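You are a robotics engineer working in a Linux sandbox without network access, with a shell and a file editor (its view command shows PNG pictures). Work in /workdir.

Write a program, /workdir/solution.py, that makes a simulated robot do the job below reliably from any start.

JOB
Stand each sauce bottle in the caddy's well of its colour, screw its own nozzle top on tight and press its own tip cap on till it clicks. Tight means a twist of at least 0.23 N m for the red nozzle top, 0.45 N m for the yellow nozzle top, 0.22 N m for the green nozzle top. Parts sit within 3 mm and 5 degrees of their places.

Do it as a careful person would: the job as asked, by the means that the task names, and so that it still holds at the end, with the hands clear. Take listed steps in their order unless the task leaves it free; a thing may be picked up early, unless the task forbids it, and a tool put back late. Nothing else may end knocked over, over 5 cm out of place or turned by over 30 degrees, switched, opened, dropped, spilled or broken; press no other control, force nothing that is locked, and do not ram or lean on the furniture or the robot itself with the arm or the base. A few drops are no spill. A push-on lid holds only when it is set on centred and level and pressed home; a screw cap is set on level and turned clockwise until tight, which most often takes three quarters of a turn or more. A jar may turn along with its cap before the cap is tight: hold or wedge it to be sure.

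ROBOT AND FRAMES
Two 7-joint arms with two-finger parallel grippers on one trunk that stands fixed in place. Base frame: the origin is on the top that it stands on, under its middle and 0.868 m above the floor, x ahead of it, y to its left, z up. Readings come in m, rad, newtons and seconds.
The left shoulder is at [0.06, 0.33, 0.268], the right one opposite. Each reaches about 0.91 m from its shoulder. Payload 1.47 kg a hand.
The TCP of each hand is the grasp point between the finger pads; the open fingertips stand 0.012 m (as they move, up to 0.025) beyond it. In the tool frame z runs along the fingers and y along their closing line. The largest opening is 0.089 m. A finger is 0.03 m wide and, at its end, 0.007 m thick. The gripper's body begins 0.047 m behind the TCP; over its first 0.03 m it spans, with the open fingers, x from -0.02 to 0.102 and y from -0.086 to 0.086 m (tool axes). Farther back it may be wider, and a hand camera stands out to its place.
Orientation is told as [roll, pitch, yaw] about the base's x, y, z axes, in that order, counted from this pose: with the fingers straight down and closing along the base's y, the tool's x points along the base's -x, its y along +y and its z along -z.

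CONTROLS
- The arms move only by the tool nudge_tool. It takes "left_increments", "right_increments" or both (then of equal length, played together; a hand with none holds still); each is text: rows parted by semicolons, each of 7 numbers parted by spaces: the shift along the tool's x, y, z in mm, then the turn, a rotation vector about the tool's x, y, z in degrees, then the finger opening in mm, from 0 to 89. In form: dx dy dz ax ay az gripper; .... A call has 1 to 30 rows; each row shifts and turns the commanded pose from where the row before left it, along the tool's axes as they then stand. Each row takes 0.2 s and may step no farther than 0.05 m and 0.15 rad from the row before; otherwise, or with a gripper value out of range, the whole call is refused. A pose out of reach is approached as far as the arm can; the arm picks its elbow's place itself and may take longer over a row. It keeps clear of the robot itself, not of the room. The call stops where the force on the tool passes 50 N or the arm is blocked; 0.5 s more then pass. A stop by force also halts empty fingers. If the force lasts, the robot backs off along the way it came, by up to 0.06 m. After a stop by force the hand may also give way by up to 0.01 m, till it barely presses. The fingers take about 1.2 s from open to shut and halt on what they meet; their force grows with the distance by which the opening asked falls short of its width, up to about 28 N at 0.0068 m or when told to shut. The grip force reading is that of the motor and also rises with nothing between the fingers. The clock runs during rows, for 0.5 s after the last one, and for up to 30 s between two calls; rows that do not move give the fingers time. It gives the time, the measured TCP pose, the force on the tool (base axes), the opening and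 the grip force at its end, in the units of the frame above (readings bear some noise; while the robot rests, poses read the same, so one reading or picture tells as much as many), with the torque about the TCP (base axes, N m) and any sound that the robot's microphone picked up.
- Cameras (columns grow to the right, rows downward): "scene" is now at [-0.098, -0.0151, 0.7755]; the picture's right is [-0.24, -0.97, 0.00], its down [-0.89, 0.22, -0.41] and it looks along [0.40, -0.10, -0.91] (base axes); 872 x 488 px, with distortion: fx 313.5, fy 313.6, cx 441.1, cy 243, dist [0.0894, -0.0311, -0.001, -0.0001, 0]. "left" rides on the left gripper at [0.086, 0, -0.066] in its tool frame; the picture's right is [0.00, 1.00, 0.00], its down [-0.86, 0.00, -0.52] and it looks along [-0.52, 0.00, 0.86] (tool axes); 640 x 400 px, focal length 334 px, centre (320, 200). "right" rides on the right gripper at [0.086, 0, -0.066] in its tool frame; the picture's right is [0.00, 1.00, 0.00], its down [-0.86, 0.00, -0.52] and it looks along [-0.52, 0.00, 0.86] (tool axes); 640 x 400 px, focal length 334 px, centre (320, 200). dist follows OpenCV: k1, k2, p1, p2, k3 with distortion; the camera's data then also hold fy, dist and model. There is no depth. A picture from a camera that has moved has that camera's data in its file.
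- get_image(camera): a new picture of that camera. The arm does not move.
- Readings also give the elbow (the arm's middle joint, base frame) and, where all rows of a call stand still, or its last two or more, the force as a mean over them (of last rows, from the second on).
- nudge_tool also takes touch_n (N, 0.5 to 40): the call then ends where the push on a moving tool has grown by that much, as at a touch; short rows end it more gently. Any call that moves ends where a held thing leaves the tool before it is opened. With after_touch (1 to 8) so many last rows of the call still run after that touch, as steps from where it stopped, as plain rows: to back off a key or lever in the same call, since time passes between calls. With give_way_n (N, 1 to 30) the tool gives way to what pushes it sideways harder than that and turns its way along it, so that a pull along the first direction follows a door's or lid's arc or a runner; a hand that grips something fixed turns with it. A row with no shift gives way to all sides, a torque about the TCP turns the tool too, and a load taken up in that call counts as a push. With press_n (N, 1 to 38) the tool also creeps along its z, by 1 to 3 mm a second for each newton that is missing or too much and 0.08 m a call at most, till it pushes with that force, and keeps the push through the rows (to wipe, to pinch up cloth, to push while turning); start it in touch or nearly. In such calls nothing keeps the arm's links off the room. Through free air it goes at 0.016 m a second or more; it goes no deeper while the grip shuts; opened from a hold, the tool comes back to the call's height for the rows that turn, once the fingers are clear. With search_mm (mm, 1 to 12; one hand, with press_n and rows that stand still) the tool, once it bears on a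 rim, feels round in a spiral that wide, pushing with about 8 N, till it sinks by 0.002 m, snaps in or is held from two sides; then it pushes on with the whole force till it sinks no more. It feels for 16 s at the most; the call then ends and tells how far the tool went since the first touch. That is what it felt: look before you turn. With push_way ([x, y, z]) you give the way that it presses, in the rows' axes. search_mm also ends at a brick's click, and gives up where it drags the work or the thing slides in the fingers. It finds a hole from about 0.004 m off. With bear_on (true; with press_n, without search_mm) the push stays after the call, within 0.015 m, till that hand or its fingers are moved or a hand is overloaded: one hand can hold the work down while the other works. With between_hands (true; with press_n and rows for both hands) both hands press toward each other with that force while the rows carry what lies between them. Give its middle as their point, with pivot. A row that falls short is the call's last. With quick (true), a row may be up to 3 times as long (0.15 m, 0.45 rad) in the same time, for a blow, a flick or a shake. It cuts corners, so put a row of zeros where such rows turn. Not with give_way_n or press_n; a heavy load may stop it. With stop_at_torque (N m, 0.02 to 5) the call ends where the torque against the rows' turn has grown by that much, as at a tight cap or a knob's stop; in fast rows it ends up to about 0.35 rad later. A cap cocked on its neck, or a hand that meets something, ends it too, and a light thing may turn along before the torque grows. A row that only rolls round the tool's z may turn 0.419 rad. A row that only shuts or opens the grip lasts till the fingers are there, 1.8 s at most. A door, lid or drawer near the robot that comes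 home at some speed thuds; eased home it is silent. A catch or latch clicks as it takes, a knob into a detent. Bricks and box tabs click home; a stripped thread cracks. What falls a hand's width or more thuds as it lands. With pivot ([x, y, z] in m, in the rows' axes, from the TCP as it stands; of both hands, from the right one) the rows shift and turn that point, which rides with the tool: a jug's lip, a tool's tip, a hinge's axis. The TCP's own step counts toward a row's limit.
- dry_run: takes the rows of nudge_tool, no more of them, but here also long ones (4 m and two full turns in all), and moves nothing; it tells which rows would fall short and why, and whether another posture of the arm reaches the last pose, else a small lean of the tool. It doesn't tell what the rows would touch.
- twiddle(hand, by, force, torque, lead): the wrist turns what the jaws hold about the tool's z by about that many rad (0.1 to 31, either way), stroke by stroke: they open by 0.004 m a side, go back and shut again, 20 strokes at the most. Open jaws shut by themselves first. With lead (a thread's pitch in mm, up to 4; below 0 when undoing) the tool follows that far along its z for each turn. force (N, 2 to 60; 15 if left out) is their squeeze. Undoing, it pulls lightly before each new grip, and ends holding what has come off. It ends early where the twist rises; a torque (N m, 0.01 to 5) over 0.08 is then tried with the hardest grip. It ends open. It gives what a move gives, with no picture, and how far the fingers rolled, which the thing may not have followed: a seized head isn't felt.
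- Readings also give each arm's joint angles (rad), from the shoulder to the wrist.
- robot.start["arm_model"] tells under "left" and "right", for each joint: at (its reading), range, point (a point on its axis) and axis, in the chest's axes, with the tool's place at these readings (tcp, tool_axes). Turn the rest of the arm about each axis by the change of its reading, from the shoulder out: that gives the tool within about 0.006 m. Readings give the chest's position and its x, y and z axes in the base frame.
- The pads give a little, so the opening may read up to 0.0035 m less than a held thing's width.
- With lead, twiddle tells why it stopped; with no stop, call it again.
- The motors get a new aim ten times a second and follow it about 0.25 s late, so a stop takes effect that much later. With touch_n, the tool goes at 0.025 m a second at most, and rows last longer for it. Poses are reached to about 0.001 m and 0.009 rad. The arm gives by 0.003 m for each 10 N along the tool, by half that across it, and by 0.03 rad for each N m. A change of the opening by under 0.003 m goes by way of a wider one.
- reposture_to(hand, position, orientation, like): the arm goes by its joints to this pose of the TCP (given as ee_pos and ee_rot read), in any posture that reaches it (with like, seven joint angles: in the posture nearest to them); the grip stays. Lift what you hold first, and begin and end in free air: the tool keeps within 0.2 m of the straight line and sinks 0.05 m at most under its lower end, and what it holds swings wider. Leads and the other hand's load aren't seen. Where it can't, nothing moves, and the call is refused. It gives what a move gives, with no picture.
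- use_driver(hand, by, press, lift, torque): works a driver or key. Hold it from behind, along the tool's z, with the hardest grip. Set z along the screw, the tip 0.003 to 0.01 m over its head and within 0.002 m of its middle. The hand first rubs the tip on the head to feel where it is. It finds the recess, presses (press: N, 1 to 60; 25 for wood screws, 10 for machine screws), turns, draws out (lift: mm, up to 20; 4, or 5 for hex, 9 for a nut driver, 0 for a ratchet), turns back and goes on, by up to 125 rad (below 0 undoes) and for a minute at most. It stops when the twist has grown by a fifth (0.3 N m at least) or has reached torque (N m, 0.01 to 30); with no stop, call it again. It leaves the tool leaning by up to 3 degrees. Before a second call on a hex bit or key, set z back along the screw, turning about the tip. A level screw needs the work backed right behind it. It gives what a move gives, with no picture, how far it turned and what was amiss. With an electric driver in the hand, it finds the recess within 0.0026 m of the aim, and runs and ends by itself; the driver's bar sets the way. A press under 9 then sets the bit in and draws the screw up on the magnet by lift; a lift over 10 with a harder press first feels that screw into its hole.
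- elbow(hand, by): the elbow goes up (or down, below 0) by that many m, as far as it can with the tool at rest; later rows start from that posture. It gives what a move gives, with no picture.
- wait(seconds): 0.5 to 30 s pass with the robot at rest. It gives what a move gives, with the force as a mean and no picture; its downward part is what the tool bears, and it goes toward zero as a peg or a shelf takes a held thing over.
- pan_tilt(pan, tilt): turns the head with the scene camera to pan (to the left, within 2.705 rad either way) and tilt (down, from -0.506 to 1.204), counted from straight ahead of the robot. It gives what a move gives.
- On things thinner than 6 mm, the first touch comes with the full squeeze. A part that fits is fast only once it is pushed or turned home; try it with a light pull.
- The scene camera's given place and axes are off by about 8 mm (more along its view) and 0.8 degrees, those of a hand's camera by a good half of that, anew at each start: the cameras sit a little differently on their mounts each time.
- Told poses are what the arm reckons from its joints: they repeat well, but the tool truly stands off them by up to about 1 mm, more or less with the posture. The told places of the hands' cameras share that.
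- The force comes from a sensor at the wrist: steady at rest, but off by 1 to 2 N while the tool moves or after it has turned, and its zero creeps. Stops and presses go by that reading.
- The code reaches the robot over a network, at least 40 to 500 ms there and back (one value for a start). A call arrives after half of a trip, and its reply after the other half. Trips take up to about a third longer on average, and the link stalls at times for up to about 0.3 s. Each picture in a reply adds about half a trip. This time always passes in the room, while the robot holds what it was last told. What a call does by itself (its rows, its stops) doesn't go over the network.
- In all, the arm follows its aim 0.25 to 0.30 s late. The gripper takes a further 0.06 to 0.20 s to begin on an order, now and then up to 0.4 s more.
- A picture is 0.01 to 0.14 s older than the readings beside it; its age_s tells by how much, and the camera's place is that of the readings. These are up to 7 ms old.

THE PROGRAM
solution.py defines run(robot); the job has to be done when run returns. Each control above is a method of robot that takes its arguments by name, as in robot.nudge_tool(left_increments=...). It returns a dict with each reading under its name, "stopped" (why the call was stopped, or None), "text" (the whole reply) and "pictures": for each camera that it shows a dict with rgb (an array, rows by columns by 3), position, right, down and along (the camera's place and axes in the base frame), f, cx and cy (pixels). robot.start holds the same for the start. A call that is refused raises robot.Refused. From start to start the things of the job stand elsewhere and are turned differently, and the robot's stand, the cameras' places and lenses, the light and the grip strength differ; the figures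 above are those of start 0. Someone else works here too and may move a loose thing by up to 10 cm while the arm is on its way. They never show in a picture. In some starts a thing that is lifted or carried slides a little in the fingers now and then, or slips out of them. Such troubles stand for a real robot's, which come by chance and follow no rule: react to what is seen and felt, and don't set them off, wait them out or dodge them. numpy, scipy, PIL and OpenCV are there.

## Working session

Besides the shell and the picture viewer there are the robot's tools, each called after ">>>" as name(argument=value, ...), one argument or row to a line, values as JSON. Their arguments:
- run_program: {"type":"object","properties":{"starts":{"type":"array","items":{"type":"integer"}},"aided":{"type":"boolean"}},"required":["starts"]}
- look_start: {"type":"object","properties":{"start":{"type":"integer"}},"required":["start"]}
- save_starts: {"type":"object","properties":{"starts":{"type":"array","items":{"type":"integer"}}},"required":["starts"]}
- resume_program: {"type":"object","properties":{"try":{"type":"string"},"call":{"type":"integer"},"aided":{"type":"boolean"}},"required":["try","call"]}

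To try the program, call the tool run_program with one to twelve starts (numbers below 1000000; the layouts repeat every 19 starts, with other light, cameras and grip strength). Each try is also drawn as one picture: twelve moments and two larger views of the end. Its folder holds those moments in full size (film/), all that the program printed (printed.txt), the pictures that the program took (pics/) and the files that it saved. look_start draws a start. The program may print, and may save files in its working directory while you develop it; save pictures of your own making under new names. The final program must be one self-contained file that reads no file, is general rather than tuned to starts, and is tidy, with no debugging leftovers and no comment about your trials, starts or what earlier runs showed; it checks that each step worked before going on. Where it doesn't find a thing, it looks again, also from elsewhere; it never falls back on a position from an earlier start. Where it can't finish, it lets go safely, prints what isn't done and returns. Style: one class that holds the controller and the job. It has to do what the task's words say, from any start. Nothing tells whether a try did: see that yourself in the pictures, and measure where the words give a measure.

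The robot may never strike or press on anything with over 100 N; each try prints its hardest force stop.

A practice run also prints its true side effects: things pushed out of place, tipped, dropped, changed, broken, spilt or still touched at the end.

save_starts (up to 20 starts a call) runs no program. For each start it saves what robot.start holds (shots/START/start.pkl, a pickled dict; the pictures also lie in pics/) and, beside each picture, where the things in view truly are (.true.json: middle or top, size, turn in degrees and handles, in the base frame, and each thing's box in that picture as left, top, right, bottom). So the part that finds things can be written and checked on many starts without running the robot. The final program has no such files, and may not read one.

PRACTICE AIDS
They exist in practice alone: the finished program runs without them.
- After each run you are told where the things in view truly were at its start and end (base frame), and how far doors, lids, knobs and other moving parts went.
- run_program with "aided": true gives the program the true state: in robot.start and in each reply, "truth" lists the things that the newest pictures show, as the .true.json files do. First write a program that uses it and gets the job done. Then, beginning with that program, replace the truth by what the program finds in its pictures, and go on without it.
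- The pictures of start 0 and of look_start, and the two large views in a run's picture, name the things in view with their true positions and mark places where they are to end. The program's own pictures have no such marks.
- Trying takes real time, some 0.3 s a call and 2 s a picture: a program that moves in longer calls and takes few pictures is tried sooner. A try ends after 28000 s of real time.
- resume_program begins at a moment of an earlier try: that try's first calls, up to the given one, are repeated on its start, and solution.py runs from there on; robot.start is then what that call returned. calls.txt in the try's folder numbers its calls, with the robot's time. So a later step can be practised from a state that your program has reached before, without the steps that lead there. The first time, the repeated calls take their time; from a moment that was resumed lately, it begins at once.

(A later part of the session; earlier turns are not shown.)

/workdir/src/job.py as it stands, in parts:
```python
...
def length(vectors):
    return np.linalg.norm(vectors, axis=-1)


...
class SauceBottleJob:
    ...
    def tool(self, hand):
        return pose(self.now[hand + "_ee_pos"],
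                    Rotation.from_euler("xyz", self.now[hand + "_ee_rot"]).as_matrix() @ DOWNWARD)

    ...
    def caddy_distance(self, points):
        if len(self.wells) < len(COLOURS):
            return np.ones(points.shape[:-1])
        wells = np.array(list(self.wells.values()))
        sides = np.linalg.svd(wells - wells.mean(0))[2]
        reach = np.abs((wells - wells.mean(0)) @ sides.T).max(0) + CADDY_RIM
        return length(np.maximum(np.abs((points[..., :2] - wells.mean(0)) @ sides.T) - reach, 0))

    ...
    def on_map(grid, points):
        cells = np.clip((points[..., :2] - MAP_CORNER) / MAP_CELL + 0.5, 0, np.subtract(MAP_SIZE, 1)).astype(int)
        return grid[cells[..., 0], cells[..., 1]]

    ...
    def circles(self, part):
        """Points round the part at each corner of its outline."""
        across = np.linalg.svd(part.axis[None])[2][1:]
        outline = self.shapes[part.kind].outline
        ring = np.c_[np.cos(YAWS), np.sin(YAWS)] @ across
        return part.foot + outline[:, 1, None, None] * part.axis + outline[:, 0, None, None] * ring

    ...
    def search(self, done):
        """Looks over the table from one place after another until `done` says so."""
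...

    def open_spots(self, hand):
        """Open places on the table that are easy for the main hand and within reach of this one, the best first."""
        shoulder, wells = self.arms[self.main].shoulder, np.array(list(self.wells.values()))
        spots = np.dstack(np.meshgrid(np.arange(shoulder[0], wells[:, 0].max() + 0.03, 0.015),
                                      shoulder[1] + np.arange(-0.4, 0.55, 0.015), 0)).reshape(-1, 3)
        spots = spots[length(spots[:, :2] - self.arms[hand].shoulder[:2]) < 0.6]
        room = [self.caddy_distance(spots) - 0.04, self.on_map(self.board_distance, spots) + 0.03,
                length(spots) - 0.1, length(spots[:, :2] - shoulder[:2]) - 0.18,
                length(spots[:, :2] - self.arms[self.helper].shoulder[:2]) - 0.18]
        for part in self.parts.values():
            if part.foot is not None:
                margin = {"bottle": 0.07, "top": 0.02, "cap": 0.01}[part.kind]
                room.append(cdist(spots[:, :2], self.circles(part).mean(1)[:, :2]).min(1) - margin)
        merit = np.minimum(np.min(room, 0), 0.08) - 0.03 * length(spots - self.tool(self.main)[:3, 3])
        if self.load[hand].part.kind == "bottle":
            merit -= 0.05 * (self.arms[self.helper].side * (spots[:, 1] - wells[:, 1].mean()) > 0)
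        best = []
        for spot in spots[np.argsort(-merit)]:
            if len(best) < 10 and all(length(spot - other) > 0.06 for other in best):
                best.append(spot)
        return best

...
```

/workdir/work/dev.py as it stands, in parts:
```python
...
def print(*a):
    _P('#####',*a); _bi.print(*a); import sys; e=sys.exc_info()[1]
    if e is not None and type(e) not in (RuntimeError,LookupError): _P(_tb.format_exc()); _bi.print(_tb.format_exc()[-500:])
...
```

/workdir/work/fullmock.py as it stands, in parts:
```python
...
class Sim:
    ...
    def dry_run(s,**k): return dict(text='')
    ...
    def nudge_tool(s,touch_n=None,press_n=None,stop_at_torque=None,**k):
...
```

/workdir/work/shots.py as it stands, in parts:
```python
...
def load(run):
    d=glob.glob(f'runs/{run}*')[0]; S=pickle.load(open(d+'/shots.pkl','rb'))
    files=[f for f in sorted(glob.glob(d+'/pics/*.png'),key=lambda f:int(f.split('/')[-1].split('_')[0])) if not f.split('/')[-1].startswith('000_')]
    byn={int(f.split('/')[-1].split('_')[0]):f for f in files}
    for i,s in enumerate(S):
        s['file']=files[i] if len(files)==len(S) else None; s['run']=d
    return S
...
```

```bash
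cd /workdir; python - <<'E'
import json,glob,re,numpy as np
L=[l.split() for l in open('runs/033_start135/calls.txt') if l.strip()]
s=''
for l in L[:330]:
    c={'wait':'w','get_image':f'[P{l[0]}]','reposture_to':'R','dry_run':'d','nudge_tool':'n'}[l[3]]
    s+=c
print(s)
fs=sorted(glob.glob('runs/033_start135/pics/*.json'),key=lambda f:int(f.split('/')[-1].split('_')[0]))
for f in fs[3:60]:
    d=json.load(open(f)); A=np.array([d['right'],d['down'],d['along']])
    # tool axes from the camera axes
    z=-0.52*A[1]+0.86*A[2]; x=-0.86*A[1]-0.52*A[2]; p=np.array(d['position'])-0.086*x+0.066*z
    print(f.split('/')[-1][:-5],np.round(p,3),np.round(z,2))
E
```

```text
w[P2]RRRRdw[P9]Rdw[P13]Rdw[P17]Rdw[P21]Rdw[P25]Rdw[P29]RRRdnw[P36]nw[P39]nnnRdw[P46]nnnnRRdnw[P56]nw[P59]nRRdw[P65]RRdw[P70]nw[P73]nnnnnnRRdw[P84]Rdw[P88]RRdRRRdw[P97]nw[P100]nnnnnnRRdw[P111]RRdw[P116]RRdw[P121]nw[P124]nnnnnnRRdw[P135]RRRRRRRRRRRRRRRRRRRdw[P157]RRRRRdnw[P166]nw[P169]nRRRRRRRRRRRRRRRRRRRdw[P192]Rdw[P196]RRdw[P201]nw[P204]nRdw[P209]RRdw[P214]Rdw[P218]nw[P221]nnnRRdw[P229]nnnnRRRdnw[P240]nw[P243]nnnRdw[P250]nnnnRRdnnw[P261]nnnRRdRdw[P271]Rw[P274]nnnnRRdnw[P284]nw[P287]nnnRRdRdw[P297]Rw[P300]nnnnnnnRRdnnw[P314]nnnRRdw[P322]nnnnnnRR
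002_scene [-0.092 -0.041  0.671] [ 0.73 -0.45 -0.53]
011_right [ 0.389 -0.33   0.298] [-0.  0. -1.]
015_right [ 0.259 -0.371  0.3  ] [ 0. -0. -1.]
020_right [ 0.31  -0.364  0.23 ] [-0.  0. -1.]
025_right [ 0.312 -0.313  0.23 ] [ 0. -0. -1.]
029_right [ 0.262 -0.302  0.3  ] [-0.  0. -1.]
034_right [0.163 0.056 0.25 ] [-0.   -0.   -1.01]
043_right [ 0.048 -0.576  0.21 ] [-0.    0.3  -0.96]
046_right [ 0.049 -0.575  0.058] [-0.    0.3  -0.96]
055_right [ 0.06  -0.598  0.216] [-0.    0.3  -0.96]
067_right [ 0.188 -0.404  0.208] [-0.48 -0.   -0.88]
071_right [ 0.188 -0.404  0.085] [-0.48 -0.   -0.88]
078_right [ 0.224 -0.307  0.25 ] [ 0.  0. -1.]
084_right [ 0.173 -0.297  0.208] [-0.43 -0.43 -0.8 ]
088_right [ 0.173 -0.298  0.099] [-0.43 -0.43 -0.8 ]
100_right [ 0.223 -0.318  0.25 ] [-0.  0. -1.]
105_right [ 0.168 -0.247  0.25 ] [ 0. -0. -1.]
116_right [ 0.173 -0.298  0.208] [-0.43 -0.43 -0.8 ]
119_right [ 0.172 -0.298  0.098] [-0.43 -0.43 -0.8 ]
132_right [ 0.219 -0.282  0.251] [-0.  0. -1.]
138_right [ 0.192 -0.36   0.25 ] [-0.  0. -1.]
143_right [ 0.173 -0.296  0.208] [-0.43 -0.43 -0.8 ]
147_right [ 0.172 -0.297  0.099] [-0.43 -0.43 -0.8 ]
159_right [ 0.217 -0.336  0.25 ] [-0.    0.   -1.01]
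197_right [ 0.201 -0.26   0.25 ] [-0. -0. -1.]
207_right [ 0.182 -0.255  0.211] [-0.15 -0.55 -0.83]
210_right [ 0.181 -0.255  0.059] [-0.15 -0.55 -0.83]
252_right [ 0.232 -0.241  0.25 ] [-0.   -0.   -1.01]
256_right [ 0.214 -0.315  0.25 ] [ 0. -0. -1.]
261_right [ 0.182 -0.254  0.211] [-0.15 -0.55 -0.83]
265_right [ 0.181 -0.254  0.059] [-0.15 -0.55 -0.83]
270_right [ 0.239 -0.266  0.25 ] [-0.  0. -1.]
275_right [ 0.176 -0.207  0.25 ] [-0.    0.   -1.01]
280_right [ 0.185 -0.257  0.211] [-0.22 -0.38 -0.9 ]
283_right [ 0.184 -0.258  0.058] [-0.22 -0.38 -0.9 ]
291_right [ 0.133 -0.666  0.217] [ 0.11  0.42 -0.9 ]
303_right [ 0.176 -0.304  0.208] [-0.59 -0.16 -0.8 ]
307_right [ 0.175 -0.304  0.085] [-0.59 -0.16 -0.8 ]
314_right [ 0.052 -0.724  0.215] [ 0.43  0.43 -0.8 ]
326_right [0.223 0.093 0.174] [-0.  0. -1.]
337_right [ 0.283 -0.307  0.309] [-0.  0. -1.]
340_right [ 0.283 -0.418  0.308] [ 0.01  0.   -1.  ]
351_right [ 0.23  -0.735  0.204] [ 0. -0. -1.]
354_right [ 0.23  -0.736  0.082] [-0.    0.   -1.01]
365_right [ 0.282 -0.418  0.246] [-0.   -0.   -1.01]
368_right [ 0.283 -0.418  0.246] [ 0. -0. -1.]
383_right [ 0.302 -0.119  0.174] [-0.   -0.   -1.01]
391_right [ 0.301 -0.714  0.295] [-0.  0. -1.]
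411_right [ 0.282 -0.418  0.251] [-0. -0. -1.]
415_right [ 0.282 -0.418  0.251] [-0. -0. -1.]
462_right [ 0.058 -0.596  0.209] [ 0.   -0.   -1.01]
465_right [ 0.057 -0.595  0.056] [-0. -0. -1.]
474_right [ 0.284 -0.417  0.249] [-0.   -0.   -1.01]
477_right [ 0.283 -0.418  0.249] [ 0. -0. -1.]
494_right [ 0.298 -0.715  0.175] [-0. -0. -1.]
506_right [ 0.361 -0.407  0.309] [-0. -0. -1.]
509_right [ 0.283 -0.329  0.309] [-0. -0. -1.]
```

View /workdir/runs/033_start135/film.png

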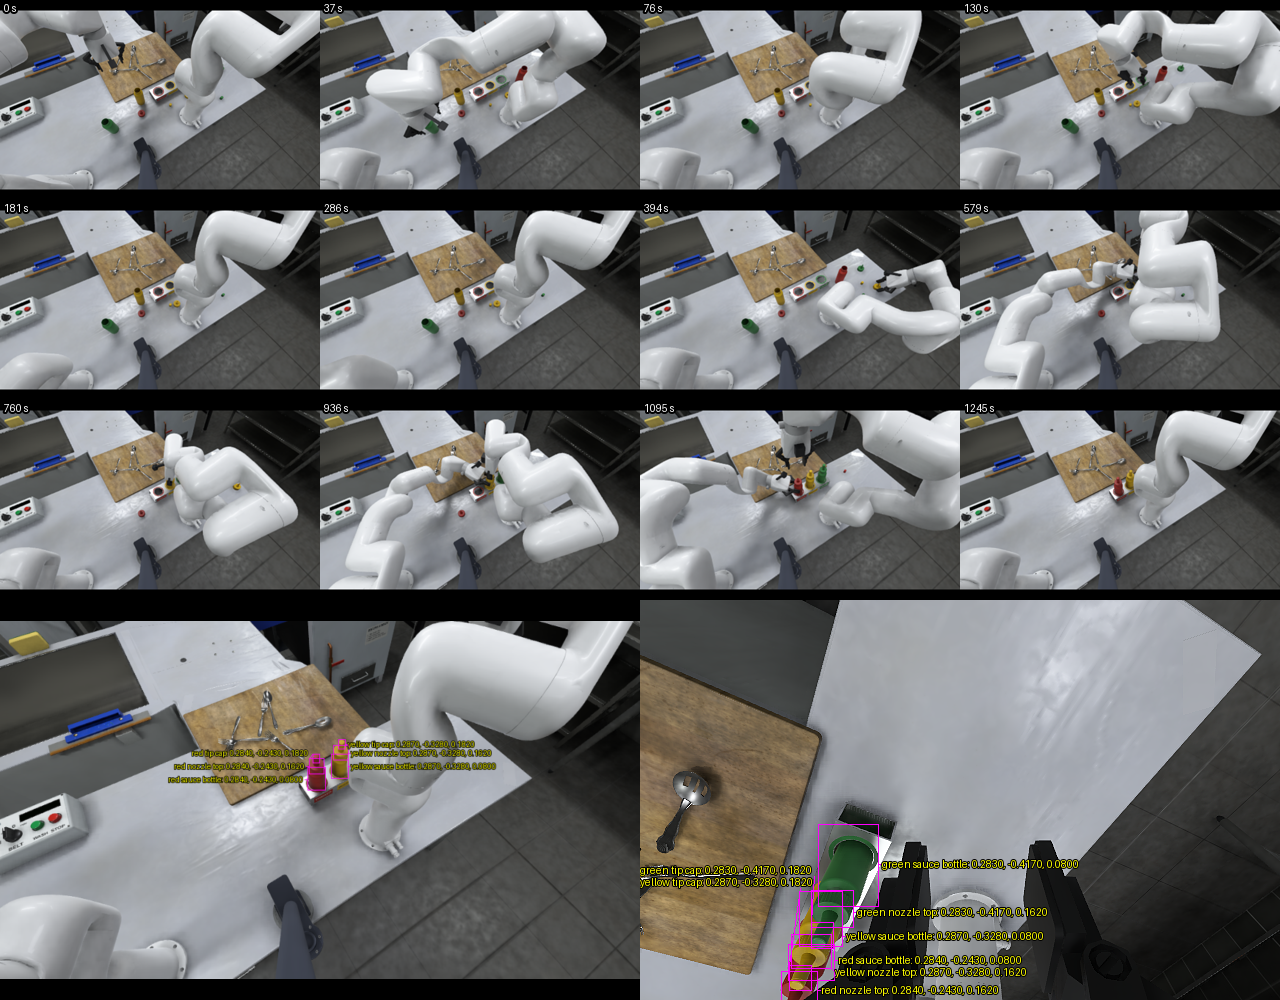

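```bash
cd /workdir; sed -n 70,82p runs/033_start135/calls.txt; cat > solution.py <<'E'
import numpy as np
def show(o):
    print(' | '.join(l for l in o['text'].split('\n') if not l.startswith(('left','chest','head','truth')))[:900])
    for t in (o.get('truth') or []):
        if 'yellow' in t['name'] and 'bottle' not in t['name']: print('   ',t['name'],t['centre'],t.get('tilt'))
def run(robot):
    show(robot.start)
    show(robot.nudge_tool(right_increments='0 0 0 0 0 0 63; 0 0 0 0 0 0 63'))
    for r in ('0 0 2','0 0 -2','2 0 0','-4 0 0','2 2 0','0 -4 0'):
        print(r); print(robot.dry_run(right_increments=r+' 0 0 0 63')['text'][:300])
    robot.get_image(camera='right')
E
```

```text
70 98.0 s get_image
71 100.0 s nudge_tool
72 101.0 s wait
73 101.1 s get_image
74 102.2 s nudge_tool
75 103.0 s nudge_tool
76 103.8 s nudge_tool
77 104.5 s nudge_tool
78 105.3 s nudge_tool
79 107.1 s nudge_tool
80 108.9 s reposture_to
81 110.7 s reposture_to
82 110.8 s dry_run
```

>>> resume_program(
  try="033_start135",
  call=77,
  aided=true,
)

```text
start 135: the program ran to its end; ended at 106 s after 8 calls; force stops 0; side effects: none; picture: runs/034_start135/film.png
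truly, at the start (base frame, m): red sauce bottle middle [0.229, -0.536, 0.073], turned 1.0 degrees; yellow sauce bottle middle [0.304, -0.12, 0.073], turned 103.0 degrees; green sauce bottle middle [0.224, 0.094, 0.073], turned -13.0 degrees; red nozzle top middle [0.226, -0.084, 0.025], turned -29.0 degrees; red tip cap middle [0.274, -0.627, 0.011], turned 2.0 degrees; yellow nozzle top middle [0.178, -0.405, 0.025], turned 32.0 degrees; yellow tip cap middle [0.18, -0.267, 0.011], turned 34.0 degrees; green nozzle top middle [0.232, -0.736, 0.025], turned -9.0 degrees; green tip cap middle [0.049, -0.573, 0.011], turned 171.0 degrees; fork middle [0.59, -0.121, 0.025], turned 68.0 degrees; fork middle [0.498, -0.234, 0.022], turned 20.0 degrees; fork middle [0.641, -0.102, 0.022], turned 144.0 degrees; bottle caddy middle [0.285, -0.33, 0.026], turned -90.0 degrees; large wooden board middle [0.604, -0.263, 0.006], turned -90.0 degrees; fork middle [0.658, -0.225, 0.022], turned -34.0 degrees; slotted spoon middle [0.53, -0.347, 0.022], turned -105.0 degrees
truly, at the end (base frame, m): red sauce bottle middle [0.229, -0.536, 0.073], turned 1.0 degrees; yellow sauce bottle middle [0.304, -0.12, 0.073], turned 103.0 degrees; green sauce bottle middle [0.224, 0.094, 0.073], turned -13.0 degrees; red nozzle top middle [0.226, -0.084, 0.025], turned -29.0 degrees; yellow nozzle top middle [0.166, -0.307, 0.025], turned 33.0 degrees; yellow tip cap middle [0.18, -0.267, 0.011], turned 34.0 degrees; green nozzle top middle [0.232, -0.736, 0.025], turned -9.0 degrees; bottle caddy middle [0.285, -0.33, 0.026], turned -90.0 degrees; fork middle [0.498, -0.234, 0.022], turned 20.0 degrees; slotted spoon middle [0.53, -0.347, 0.022], turned -105.0 degrees; large wooden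 board middle [0.604, -0.263, 0.006], turned -90.0 degrees
t: 104.5 | right_ee_pos: [0.1732, -0.2986, 0.0975] | right_ee_rot: [-0.004, 0.647, 0.789] | right_force: [0.1, 0.2, -0.5] | right_ft_torque: [-0.05, 0.04, 0.01] | right_width: 0.062 | right_grip_force: 0.2 | right_joint angles: [-0.063, -0.565, 0.679, 2.906, 0.129, 1.325, 2.705] | right_elbow: [-0.0602, -0.2892, 0.537] | right hand out of reach, approached as far as the arm can: row 1 (row 1: the arm would meet the robot's body; short by 0.023 m and 0.0 rad) | right joints allow a turn about the tool's z of: [0.524, -6.283]
    yellow nozzle top [0.166, -0.307, 0.025] 0
    yellow tip cap [0.18, -0.267, 0.011] 0
t: 106.0 | right_ee_pos: [0.1732, -0.2986, 0.0974] | right_ee_rot: [-0.004, 0.647, 0.789] | right_force: [0.0, 0.2, 0.0] | right_mean force: [0.03, 0.28, -0.17] | right_ft_torque: [-0.02, 0.0, 0.01] | right_width: 0.0627 | right_grip_force: 0.1 | right_joint angles: [-0.063, -0.565, 0.681, 2.906, 0.129, 1.323, 2.707] | right_elbow: [-0.0602, -0.2892, 0.537] | right joints allow a turn about the tool's z of: [0.524, -6.283]
    yellow nozzle top [0.166, -0.307, 0.025] 0
    yellow tip cap [0.18, -0.267, 0.011] 0
0 0 2
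every row is in reach
0 0 -2
every row is in reach
2 0 0
every row is in reach
-4 0 0
every row is in reach
2 2 0
every row is in reach
0 -4 0
every row is in reach
```

```bash
cd /workdir; cp src/job.py solution.py; ls runs | tail -2
```

```text
033_start135
034_start135
```

```bash
cd /workdir; python - <<'E'
import re,glob,numpy as np
for kind in ('cap','top','bottle'):
    D=[]
    for d in sorted(glob.glob('runs/02[3-9]_start*')+glob.glob('runs/032_start*')):
        try: L=open(d+'/out.txt').read().split('\n')
        except: continue
        for i,l in enumerate(L):
            m=re.match(r'!!!!! DROP (\w+ \w+ (\w+)) \[(.*?)\]',l)
            if m and m.group(2)==kind:
                p=np.array(m.group(3).split(),float); c=m.group(1)[0]+kind[0]
                h=re.search(r'INHAND \[(.*?)\]',L[i+1])
                v=np.array(h.group(1).split(','),float) if h else None
                D.append((d[5:],np.round(p[:2],2).tolist(),None if v is None else int(np.sqrt(max(v@v-(1000*p[2]-15)**2,0)))))
    print(kind,len(D)); print(D)
E
grep -h "side effects" -r runs/02[6-9]*/printed.txt 2>/dev/null | head
```

```text
cap 34
[('026_start18', [0.32, -0.65], 35), ('026_start20', [0.34, -0.14], 243), ('026_start21', [0.05, -0.58], 1116), ('026_start21', [0.28, -0.63], 75), ('026_start22', [0.35, -0.35], 178), ('026_start22', [0.1, -0.09], 48), ('026_start23', [0.31, -0.53], 36), ('026_start24', [0.18, -0.31], 91), ('026_start31', [0.1, -0.52], 58), ('026_start31', [0.35, -0.52], 40), ('026_start6', [0.17, -0.49], 208), ('027_start21', [0.05, -0.58], 1096), ('027_start38', [0.22, 0.28], 260), ('027_start39', [0.28, -0.64], 62), ('027_start45', [0.22, 0.03], 44), ('027_start46', [0.25, -0.54], 44), ('027_start56', [0.33, 0.02], 139), ('027_start56', [0.32, -0.65], 54), ('028_start38',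 [0.22, 0.28], 177), ('028_start38', [0.24, -0.54], 57), ('028_start41', [0.35, -0.35], 41), ('028_start56', [0.33, 0.02], 268), ('028_start56', [0.32, -0.65], 83), ('028_start57', [0.29, -0.48], 44), ('028_start60', [0.1, -0.09], 44), ('028_start61', [0.31, -0.53], 40), ('028_start62', [0.18, -0.32], 201), ('028_start63', [0.33, 0.16], 45), ('029_start56', [0.32, -0.65], 35), ('029_start62', [0.18, -0.32], 44), ('029_start84', [0.19, -0.45], 42), ('029_start84', [0.19, -0.12], 62), ('029_start85', [0.18, -0.38], 39), ('029_start85', [0.18, -0.06], 56)]
top 30
[('026_start18', [0.18, -0.41], 50), ('026_start18', [0.26, -0.67], 68), ('026_start18', [0.26, 0.08], 71), ('026_start20', [0.17, -0.4], 0), ('026_start21', [0.19, -0.09], 0), ('026_start22', [0.22, -0.39], 46), ('026_start23', [0.19, -0.33], 102), ('026_start23', [0.25, 0.08], 21), ('026_start24', [0.27, -0.7], 46), ('026_start24', [0.19, -0.06], 157), ('026_start31', [0.21, -0.46], 98), ('026_start31', [0.15, 0.07], 0), ('026_start6', [0.15, -0.08], 0), ('026_start6', [0.36, -0.6], 1658), ('027_start21', [0.23, -0.08], 125), ('027_start39', [0.34, 0.09], 0), ('027_start42', [0.2, -0.33], 195), ('027_start45', [0.29, -0.12], 0), ('027_start48', [0.32, -0.03], 32), ('028_start41', [0.23, 0.04], 0), ('028_start48', [0.32, -0.03], 58), ('028_start58', [0.31, 0.15], 0), ('028_start60', [0.22, -0.38], 0), ('028_start61', [0.19, -0.46], 119), ('028_start62', [0.21, -0.57], 0), ('028_start63', [0.36, -0.6], 1145), ('029_start48', [0.32, -0.03], 141), ('029_start62', [0.21, -0.57], 0), ('029_start83', [0.29, -0.12], 0), ('029_start88', [0.15, 0.07], 0)]
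bottle 10
[('026_start21', [0.3, -0.12], 182), ('026_start24', [0.16, 0.13], 0), ('027_start42', [0.14, -0.1], 123), ('027_start42', [0.33, -0.39], 166), ('028_start41', [0.17, -0.19], 0), ('028_start57', [0.22, -0.38], 140), ('028_start58', [0.29, -0.52], 0), ('029_start56', [0.32, -0.09], 0), ('029_start87', [0.15, -0.12], 0), ('029_start88', [0.15, -0.26], 80)]
```

```bash
cd /workdir; mkdir -p /tmp/va && cp src/job.py /tmp/va/job.py && python - <<'E'
p='/tmp/va/job.py'; s=open(p).read()
old=s[s.index('    def open_spots(self, hand):'):s.index('        if self.load[hand].part.kind == "bottle":\n            merit -=')]
new='''    def open_spots(self, hand):
        """Open places on the table that are easy for the main hand and within reach of this one, the best first.
        Places well inside the working area, and so away from the table's edges, are preferred."""
        shoulder, wells = self.arms[self.main].shoulder, np.array(list(self.wells.values()))
        low, high = shoulder[:2] - (0, 0.4), np.array([wells[:, 0].max() + 0.03, shoulder[1] + 0.55])
        spots = np.dstack(np.meshgrid(*map(np.arange, low, high, (0.015, 0.015)), 0)).reshape(-1, 3)
        spots = spots[length(spots[:, :2] - self.arms[hand].shoulder[:2]) < 0.6]
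        room = [self.caddy_distance(spots) - 0.04, self.on_map(self.board_distance, spots) + 0.03, length(spots) - 0.1]
        room += [2 * (length(spots[:, :2] - arm.shoulder[:2]) - 0.22) for arm in self.arms.values()]
        for part in self.parts.values():
            if part.foot is not None:
                margin = {"bottle": 0.07, "top": 0.01, "cap": 0.0}[part.kind]
                room.append(cdist(spots[:, :2], self.circles(part).mean(1)[:, :2]).min(1) - margin)
        inset = np.hstack([spots[:, :2] - low, high - spots[:, :2]]).min(1)
        merit = (np.minimum(np.min(room, 0), 0.08) + 0.25 * np.minimum(inset, 0.1)
                 - 0.03 * length(spots - self.tool(self.main)[:3, 3]))
'''
open(p,'w').write(s.replace(old,new))
E
cat > work/relstat.py <<'E'
import re,sys,numpy as np
T=''.join(open(f).read() for f in sys.argv[1:]); E={}; n=0; bad=[]
for blk in re.split(r'\n(?=\d+ \[)','\n'+T)[1:]:
    n+=1; cd=np.array(re.search(r'\[(.*?)\]',blk).group(1).split(),float)
    if 'Trouble' in blk or 'Not done' in blk: bad.append(blk.split()[0]+':'+','.join(re.findall(r'(Trouble[^|]*|Not done[^|]*)',blk)))
    for k,to,d in re.findall(r'(\w+) lean .*?->\[(.*?)\] d ([\d.]+)',blk):
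        x,y=map(float,to.split()); E.setdefault(k,[]).append((min(x+.05,y+.8,.41-x if y<cd[1]-.22 else 9),float(d)))
print(n,'layouts; OFF',T.count('OFF'),bad)
for k,v in E.items():
    v=np.array(v); print(k,len(v),'edge mean %.3f'%v[:,0].mean(),'<.13:',(v[:,0]<.13).sum(),'<.17:',(v[:,0]<.17).sum(),'carry %.2f'%v[:,1].mean())
E
python work/relstat.py /tmp/r0.log /tmp/r1.log
export SRC=/tmp/va; (timeout 570 python work/relays.py real 0 10 > /tmp/a0.log 2>&1 &  timeout 570 python work/relays.py real 10 19 > /tmp/a1.log 2>&1; wait); python work/relstat.py /tmp/a0.log /tmp/a1.log; cat /tmp/a0.log /tmp/a1.log
```

```text
19 layouts; OFF 2 []
top 21 edge mean 0.177 <.13: 6 <.17: 10 carry 0.21
cap 22 edge mean 0.158 <.13: 10 <.17: 17 carry 0.27
bottle 3 edge mean 0.123 <.13: 2 <.17: 3 carry 0.55
19 layouts; OFF 3 []
top 21 edge mean 0.207 <.13: 0 <.17: 3 carry 0.29
cap 22 edge mean 0.159 <.13: 5 <.17: 15 carry 0.30
bottle 3 edge mean 0.147 <.13: 1 <.17: 2 carry 0.54
0 [ 0.235 -0.18 ] sim 697 cpu 48 down 2 room 0 
    r yellow nozzle top lean -0.60 [ 0.11 -0.46]->[ 0.16 -0.58] d 0.14 top 0.18 | 
    r yellow tip cap lean -0.60 [0.21 0.28]->[ 0.19 -0.67] d 0.95 top 0.23 | 
    OFF yellow tip cap loose share 0.17 [ 0.47 -0.41  0.26] | All done.
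1 [ 0.286 -0.33 ] sim 643 cpu 38 down 2 room 0 
    r green nozzle top lean -0.60 [ 0.17 -0.39]->[ 0.15 -0.64] d 0.25 top 0.18 | 
    r yellow nozzle top lean -0.60 [ 0.08 -0.5 ]->[0.21 0.04] d 0.55 top 0.20 | All done.
2 [ 0.285 -0.33 ] sim 750 cpu 65 down 4 room 1 
    r green tip cap lean -0.30 [ 0.05 -0.57]->[ 0.13 -0.66] d 0.12 top 0.18 | 
    r yellow nozzle top lean 0.50 [ 0.18 -0.4 ]->[ 0.16 -0.04] d 0.37 top 0.20 | 
    r yellow tip cap lean 0.50 [ 0.18 -0.27]->[ 0.07 -0.6 ] d 0.34 top 0.19 | 
    r yellow sauce bottle lean 0.00 [ 0.3  -0.12]->[ 0.21 -0.69] d 0.57 top 0.19 | All done.
3 [ 0.286 -0.18 ] sim 758 cpu 51 down 5 room 0 
    r green nozzle top lean -0.45 [ 0.26 -0.46]->[ 0.21 -0.55] d 0.10 top 0.19 | 
    r green tip cap lean -0.20 [ 0.35 -0.35]->[ 0.23 -0.64] d 0.32 top 0.19 | 
    r yellow nozzle top lean -0.60 [ 0.22 -0.38]->[ 0.15 -0.63] d 0.25 top 0.18 | 
    r yellow tip cap lean -0.00 [ 0.1  -0.09]->[ 0.29 -0.46] d 0.42 top 0.19 | 
    r red tip cap lean -0.60 [ 0.18 -0.44]->[ 0.09 -0.7 ] d 0.27 top 0.18 | 
    OFF red tip cap home share 0.02 [ 0.4  -0.39  0.24] | All done.
4 [ 0.286 -0.18 ] sim 682 cpu 54 down 2 room 0 
    r green nozzle top lean 0.50 [ 0.18 -0.34]->[ 0.17 -0.63] d 0.29 top 0.19 | 
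    r yellow nozzle top lean 0.50 [ 0.19 -0.46]->[0.17 0.08] d 0.54 top 0.23 | All done.
5 [ 0.286 -0.23 ] sim 727 cpu 46 down 3 room 0 
    r green tip cap lean -0.45 [ 0.26 -0.45]->[ 0.15 -0.64] d 0.22 top 0.19 | 
    r yellow tip cap lean 0.35 [ 0.2  -0.26]->[ 0.27 -0.49] d 0.24 top 0.22 | 
    r red tip cap lean 0.65 [ 0.17 -0.31]->[ 0.09 -0.7 ] d 0.39 top 0.20 | All done.
6 [ 0.285 -0.23 ] sim 689 cpu 45 down 2 room 0 
    r red nozzle top lean -0.30 [ 0.15 -0.09]->[ 0.17 -0.58] d 0.49 top 0.18 | 
    r red tip cap lean 0.35 [ 0.17 -0.48]->[ 0.17 -0.67] d 0.19 top 0.18 | All done.
7 [ 0.285 -0.33 ] sim 649 cpu 55 down 1 room 0 
    r red tip cap lean 0.50 [ 0.18 -0.42]->[0.21 0.11] d 0.53 top 0.26 | All done.
8 [ 0.285 -0.28 ] sim 730 cpu 51 down 4 room 0 
    r green nozzle top lean 0.65 [ 0.18 -0.33]->[ 0.17 -0.58] d 0.25 top 0.19 | 
    r green tip cap lean 0.65 [ 0.19 -0.44]->[ 0.24 -0.64] d 0.21 top 0.19 | 
    r yellow tip cap lean -0.45 [ 0.19 -0.13]->[0.18 0.06] d 0.19 top 0.19 | 
    r red nozzle top lean -0.30 [0.09 0.06]->[0.24 0.12] d 0.16 top 0.19 | All done.
9 [ 0.286 -0.23 ] sim 713 cpu 66 down 3 room 1 
    r green tip cap lean -0.45 [ 0.18 -0.37]->[ 0.21 -0.55] d 0.18 top 0.19 | 
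    r green sauce bottle lean -0.60 [ 0.16 -0.15]->[ 0.17 -0.63] d 0.47 top 0.18 | 
    r yellow nozzle top lean -0.60 [ 0.14 -0.24]->[0.21 0.02] d 0.27 top 0.21 | All done.
10 [ 0.285 -0.23 ] sim 657 cpu 45 down 1 room 0 
    r green tip cap lean -0.20 [ 0.21 -0.34]->[ 0.21 -0.55] d 0.21 top 0.19 | All done.
11 [ 0.286 -0.23 ] sim 659 cpu 49 down 1 room 0 
    r red tip cap lean -0.45 [ 0.19 -0.52]->[ 0.21 -0.55] d 0.03 top 0.19 | All done.
12 [ 0.286 -0.23 ] sim 718 cpu 37 down 3 room 0 
    r green nozzle top lean -0.60 [ 0.21 -0.46]->[ 0.21 -0.55] d 0.09 top 0.18 | 
    r green tip cap lean -0.60 [ 0.1  -0.51]->[ 0.21 -0.64] d 0.17 top 0.18 | 
    r yellow nozzle top lean -0.60 [ 0.17 -0.34]->[0.22 0.12] d 0.47 top 0.24 | All done.
13 [ 0.286 -0.18 ] sim 694 cpu 41 down 2 room 0 
    r green nozzle top lean -0.60 [ 0.11 -0.43]->[ 0.18 -0.57] d 0.15 top 0.18 | 
    r green tip cap lean -0.45 [ 0.22 -0.44]->[ 0.22 -0.64] d 0.20 top 0.19 | All done.
14 [ 0.285 -0.23 ] sim 696 cpu 39 down 2 room 0 
    r green nozzle top lean 0.65 [ 0.12 -0.48]->[ 0.21 -0.62] d 0.17 top 0.18 | 
    r red tip cap lean 0.65 [ 0.16 -0.26]->[ 0.17 -0.56] d 0.31 top 0.18 | All done.
15 [ 0.235 -0.18 ] sim 731 cpu 55 down 3 room 0 
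    r yellow tip cap lean 0.00 [ 0.17 -0.07]->[ 0.13 -0.6 ] d 0.52 top 0.26 | 
    r red nozzle top lean -0.45 [ 0.11 -0.12]->[ 0.12 -0.67] d 0.55 top 0.19 | 
    r red tip cap lean 0.65 [ 0.12 -0.24]->[ 0.21 -0.72] d 0.49 top 0.21 | 
    OFF red tip cap home share 0.02 [ 0.41 -0.43  0.25] | All done.
16 [ 0.286 -0.23 ] sim 683 cpu 36 down 2 room 0 
    r green nozzle top lean -0.60 [ 0.09 -0.44]->[ 0.18 -0.61] d 0.20 top 0.18 | 
    r yellow nozzle top lean -0.45 [ 0.14 -0.53]->[ 0.25 -0.67] d 0.18 top 0.19 | All done.
17 [ 0.286 -0.23 ] sim 687 cpu 48 down 2 room 0 
    r green nozzle top lean -0.45 [ 0.22 -0.43]->[ 0.21 -0.6 ] d 0.16 top 0.19 | 
    r green tip cap lean -0.45 [ 0.18 -0.51]->[ 0.13 -0.66] d 0.15 top 0.19 | All done.
18 [ 0.286 -0.33 ] sim 681 cpu 65 down 2 room 1 
    r yellow nozzle top lean 0.50 [ 0.17 -0.41]->[0.18 0.04] d 0.44 top 0.25 | 
    r yellow sauce bottle lean 0.00 [ 0.32 -0.09]->[ 0.15 -0.64] d 0.58 top 0.19 | All done.
```

```bash
cd /workdir; cmp solution.py runs/033_start135/solution.py && echo "solution.py is the tested one"; python - <<'E'
import pickle,glob,numpy as np,collections
C=collections.Counter(); tilts=collections.Counter(); mv=[]
for f in sorted(glob.glob('runs/02[4-9]_start*/shots.pkl')+glob.glob('runs/032*/shots.pkl')):
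    try: S=pickle.load(open(f,'rb'))
    except Exception as e: continue
    T={}; first=None; got={}
    for s in S:
        T.update(s['truth'])
        cd=T.get('bottle caddy')
        if not cd: continue
        for c,d in (('red',.088),('yellow',0),('green',-.088)):
            p=s['parts'].get(('top',c)); b=s['truth'].get(c+' sauce bottle')
            if p and p['stage']=='home' and b and 'bottle caddy' in s['truth']:
                a=np.radians(cd['turn']+90) if 'turn' in cd else 0
                w=np.array(cd['centre'][:2])+d*np.array([-np.sin(a),np.cos(a)])
                got[c]=(tuple(np.rint(1000*(np.array(b['centre'][:2])-w)).astype(int)),b.get('tilt'))
    for c,(o,t) in got.items(): C[o]+=1; tilts[t]+=1
print(cd); print(sum(C.values()),tilts)
for y in range(4,-5,-1): print(f'{y:3d}',' '.join(f'{C.get((x,y),0) or ".":>3}' for x in range(-4,5)))
E
```

```text
solution.py is the tested one
{'name': 'bottle caddy', 'centre': [0.285, -0.23, 0.026], 'size': [0.27, 0.08, 0.052], 'yaw': -90.0, 'tilt': 0, 'foot_top_z': [0.0, 0.052]}
168 Counter({0: 168})
  4   .   .   .   .   .   .   .   .   .
  3   .   .   .   .   .   .   .   .   .
  2   .   .   1   3  15  10  10   .   .
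  1   1   .   1   3  13  29  10   1   .
  0   .   .   1   6  20  20   2   .   .
 -1   .   .   .   6   5   5   2   .   .
 -2   .   .   .   3   .   1   .   .   .
 -3   .   .   .   .   .   .   .   .   .
 -4   .   .   .   .   .   .   .   .   .
```

```bash
cd /workdir; ls runs/033_start124/film; python - <<'E'
from PIL import Image, ImageDraw
ims=[]
for s in range(124,136):
    im=Image.open(f'runs/033_start{s}/film.png').convert('RGB'); c=im.crop((130,640,640,900)); ImageDraw.Draw(c).text((4,4),str(s),fill=(255,0,255)); ims.append(c)
W,H=ims[0].size; M=Image.new('RGB',(3*W,4*H))
for i,c in enumerate(ims): M.paste(c,(i%3*W,i//3*H))
M.save('/tmp/ends.png')
E
```

```text
00_0s.png
01_33s.png
02_71s.png
03_116s.png
04_170s.png
05_240s.png
06_300s.png
07_417s.png
08_576s.png
09_711s.png
10_835s.png
11_931s.png
```

```bash
cd /workdir; python - <<'E'
import pickle,glob,numpy as np,collections
for f in sorted(glob.glob('runs/02[4-9]_start*/shots.pkl')+glob.glob('runs/032*/shots.pkl')):
    try: S=pickle.load(open(f,'rb'))
    except Exception as e: continue
    got={}
    for s in S:
        cd=s['truth'].get('bottle caddy')
        if not cd: continue
        for c,d in (('red',.088),('yellow',0),('green',-.088)):
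            p=s['parts'].get(('top',c)); b=s['truth'].get(c+' sauce bottle')
            if p and p['stage']=='home' and b:
                a=np.radians(cd['yaw']+90); w=np.array(cd['centre'][:2])+d*np.array([-np.sin(a),np.cos(a)])
                got[c]=(1000*(np.array(b['centre'][:2])-w),1000*(np.array(b['centre'][:2])-s['wells'][c]),cd['centre'],cd['yaw'])
    for c,(o,m,cc,y) in got.items():
        if np.hypot(*o)>2.7: print(f[5:17],c,'vs truth',np.round(o,1),'vs measured well',np.round(m,1),cc,y)
E
```

```text
024_start11/ yellow vs truth [2. 2.] vs measured well [1.6 1.7] [0.285, -0.23, 0.026] -90.0
024_start22/ green vs truth [2. 2.] vs measured well [1.4 1.9] [0.285, -0.18, 0.026] -90.0
026_start21/ red vs truth [2. 2.] vs measured well [1.5 1.9] [0.285, -0.33, 0.026] -90.0
026_start24/ yellow vs truth [2. 2.] vs measured well [3.2 1.5] [0.285, -0.23, 0.026] -90.0
026_start31/ red vs truth [2. 2.] vs measured well [2.4 1.8] [0.285, -0.23, 0.026] -90.0
027_start56/ red vs truth [2. 2.] vs measured well [3.3 2.5] [0.285, -0.33, 0.026] -90.0
028_start57/ green vs truth [2. 2.] vs measured well [-0.6  2.8] [0.235, -0.18, 0.026] -90.0
028_start63/ yellow vs truth [2. 2.] vs measured well [1.9 1.1] [0.285, -0.23, 0.026] -90.0
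029_start76/ yellow vs truth [2. 2.] vs measured well [2.  1.9] [0.235, -0.18, 0.026] -90.0
029_start85/ yellow vs truth [-2.  2.] vs measured well [-2.4  1.5] [0.285, -0.23, 0.026] -90.0
029_start85/ red vs truth [2. 2.] vs measured well [2.4 1.7] [0.285, -0.23, 0.026] -90.0
```

View /tmp/ends.png

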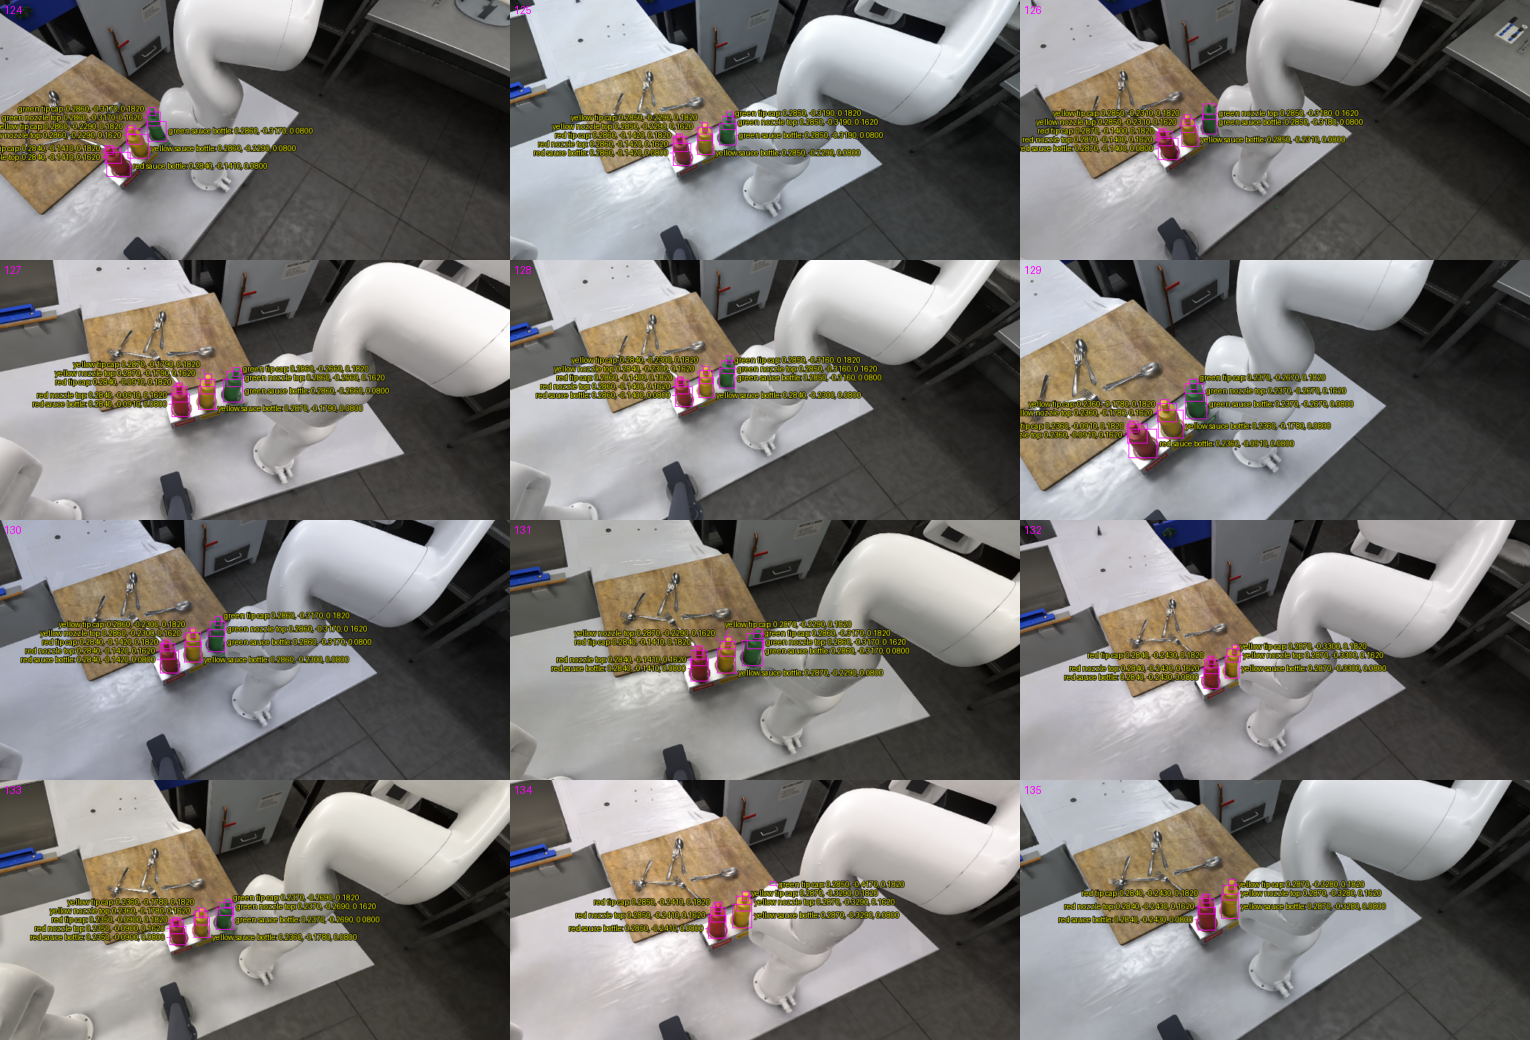

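```bash
cd /workdir; cmp solution.py runs/033_start124/solution.py && echo "identical to the tested file"; grep -nE "open\(|pickle|truth|imwrite|np\.load|np\.save" solution.py; grep -c "^class " solution.py; python -m py_compile solution.py && echo compiles
```

```text
identical to the tested file
1
compiles
```

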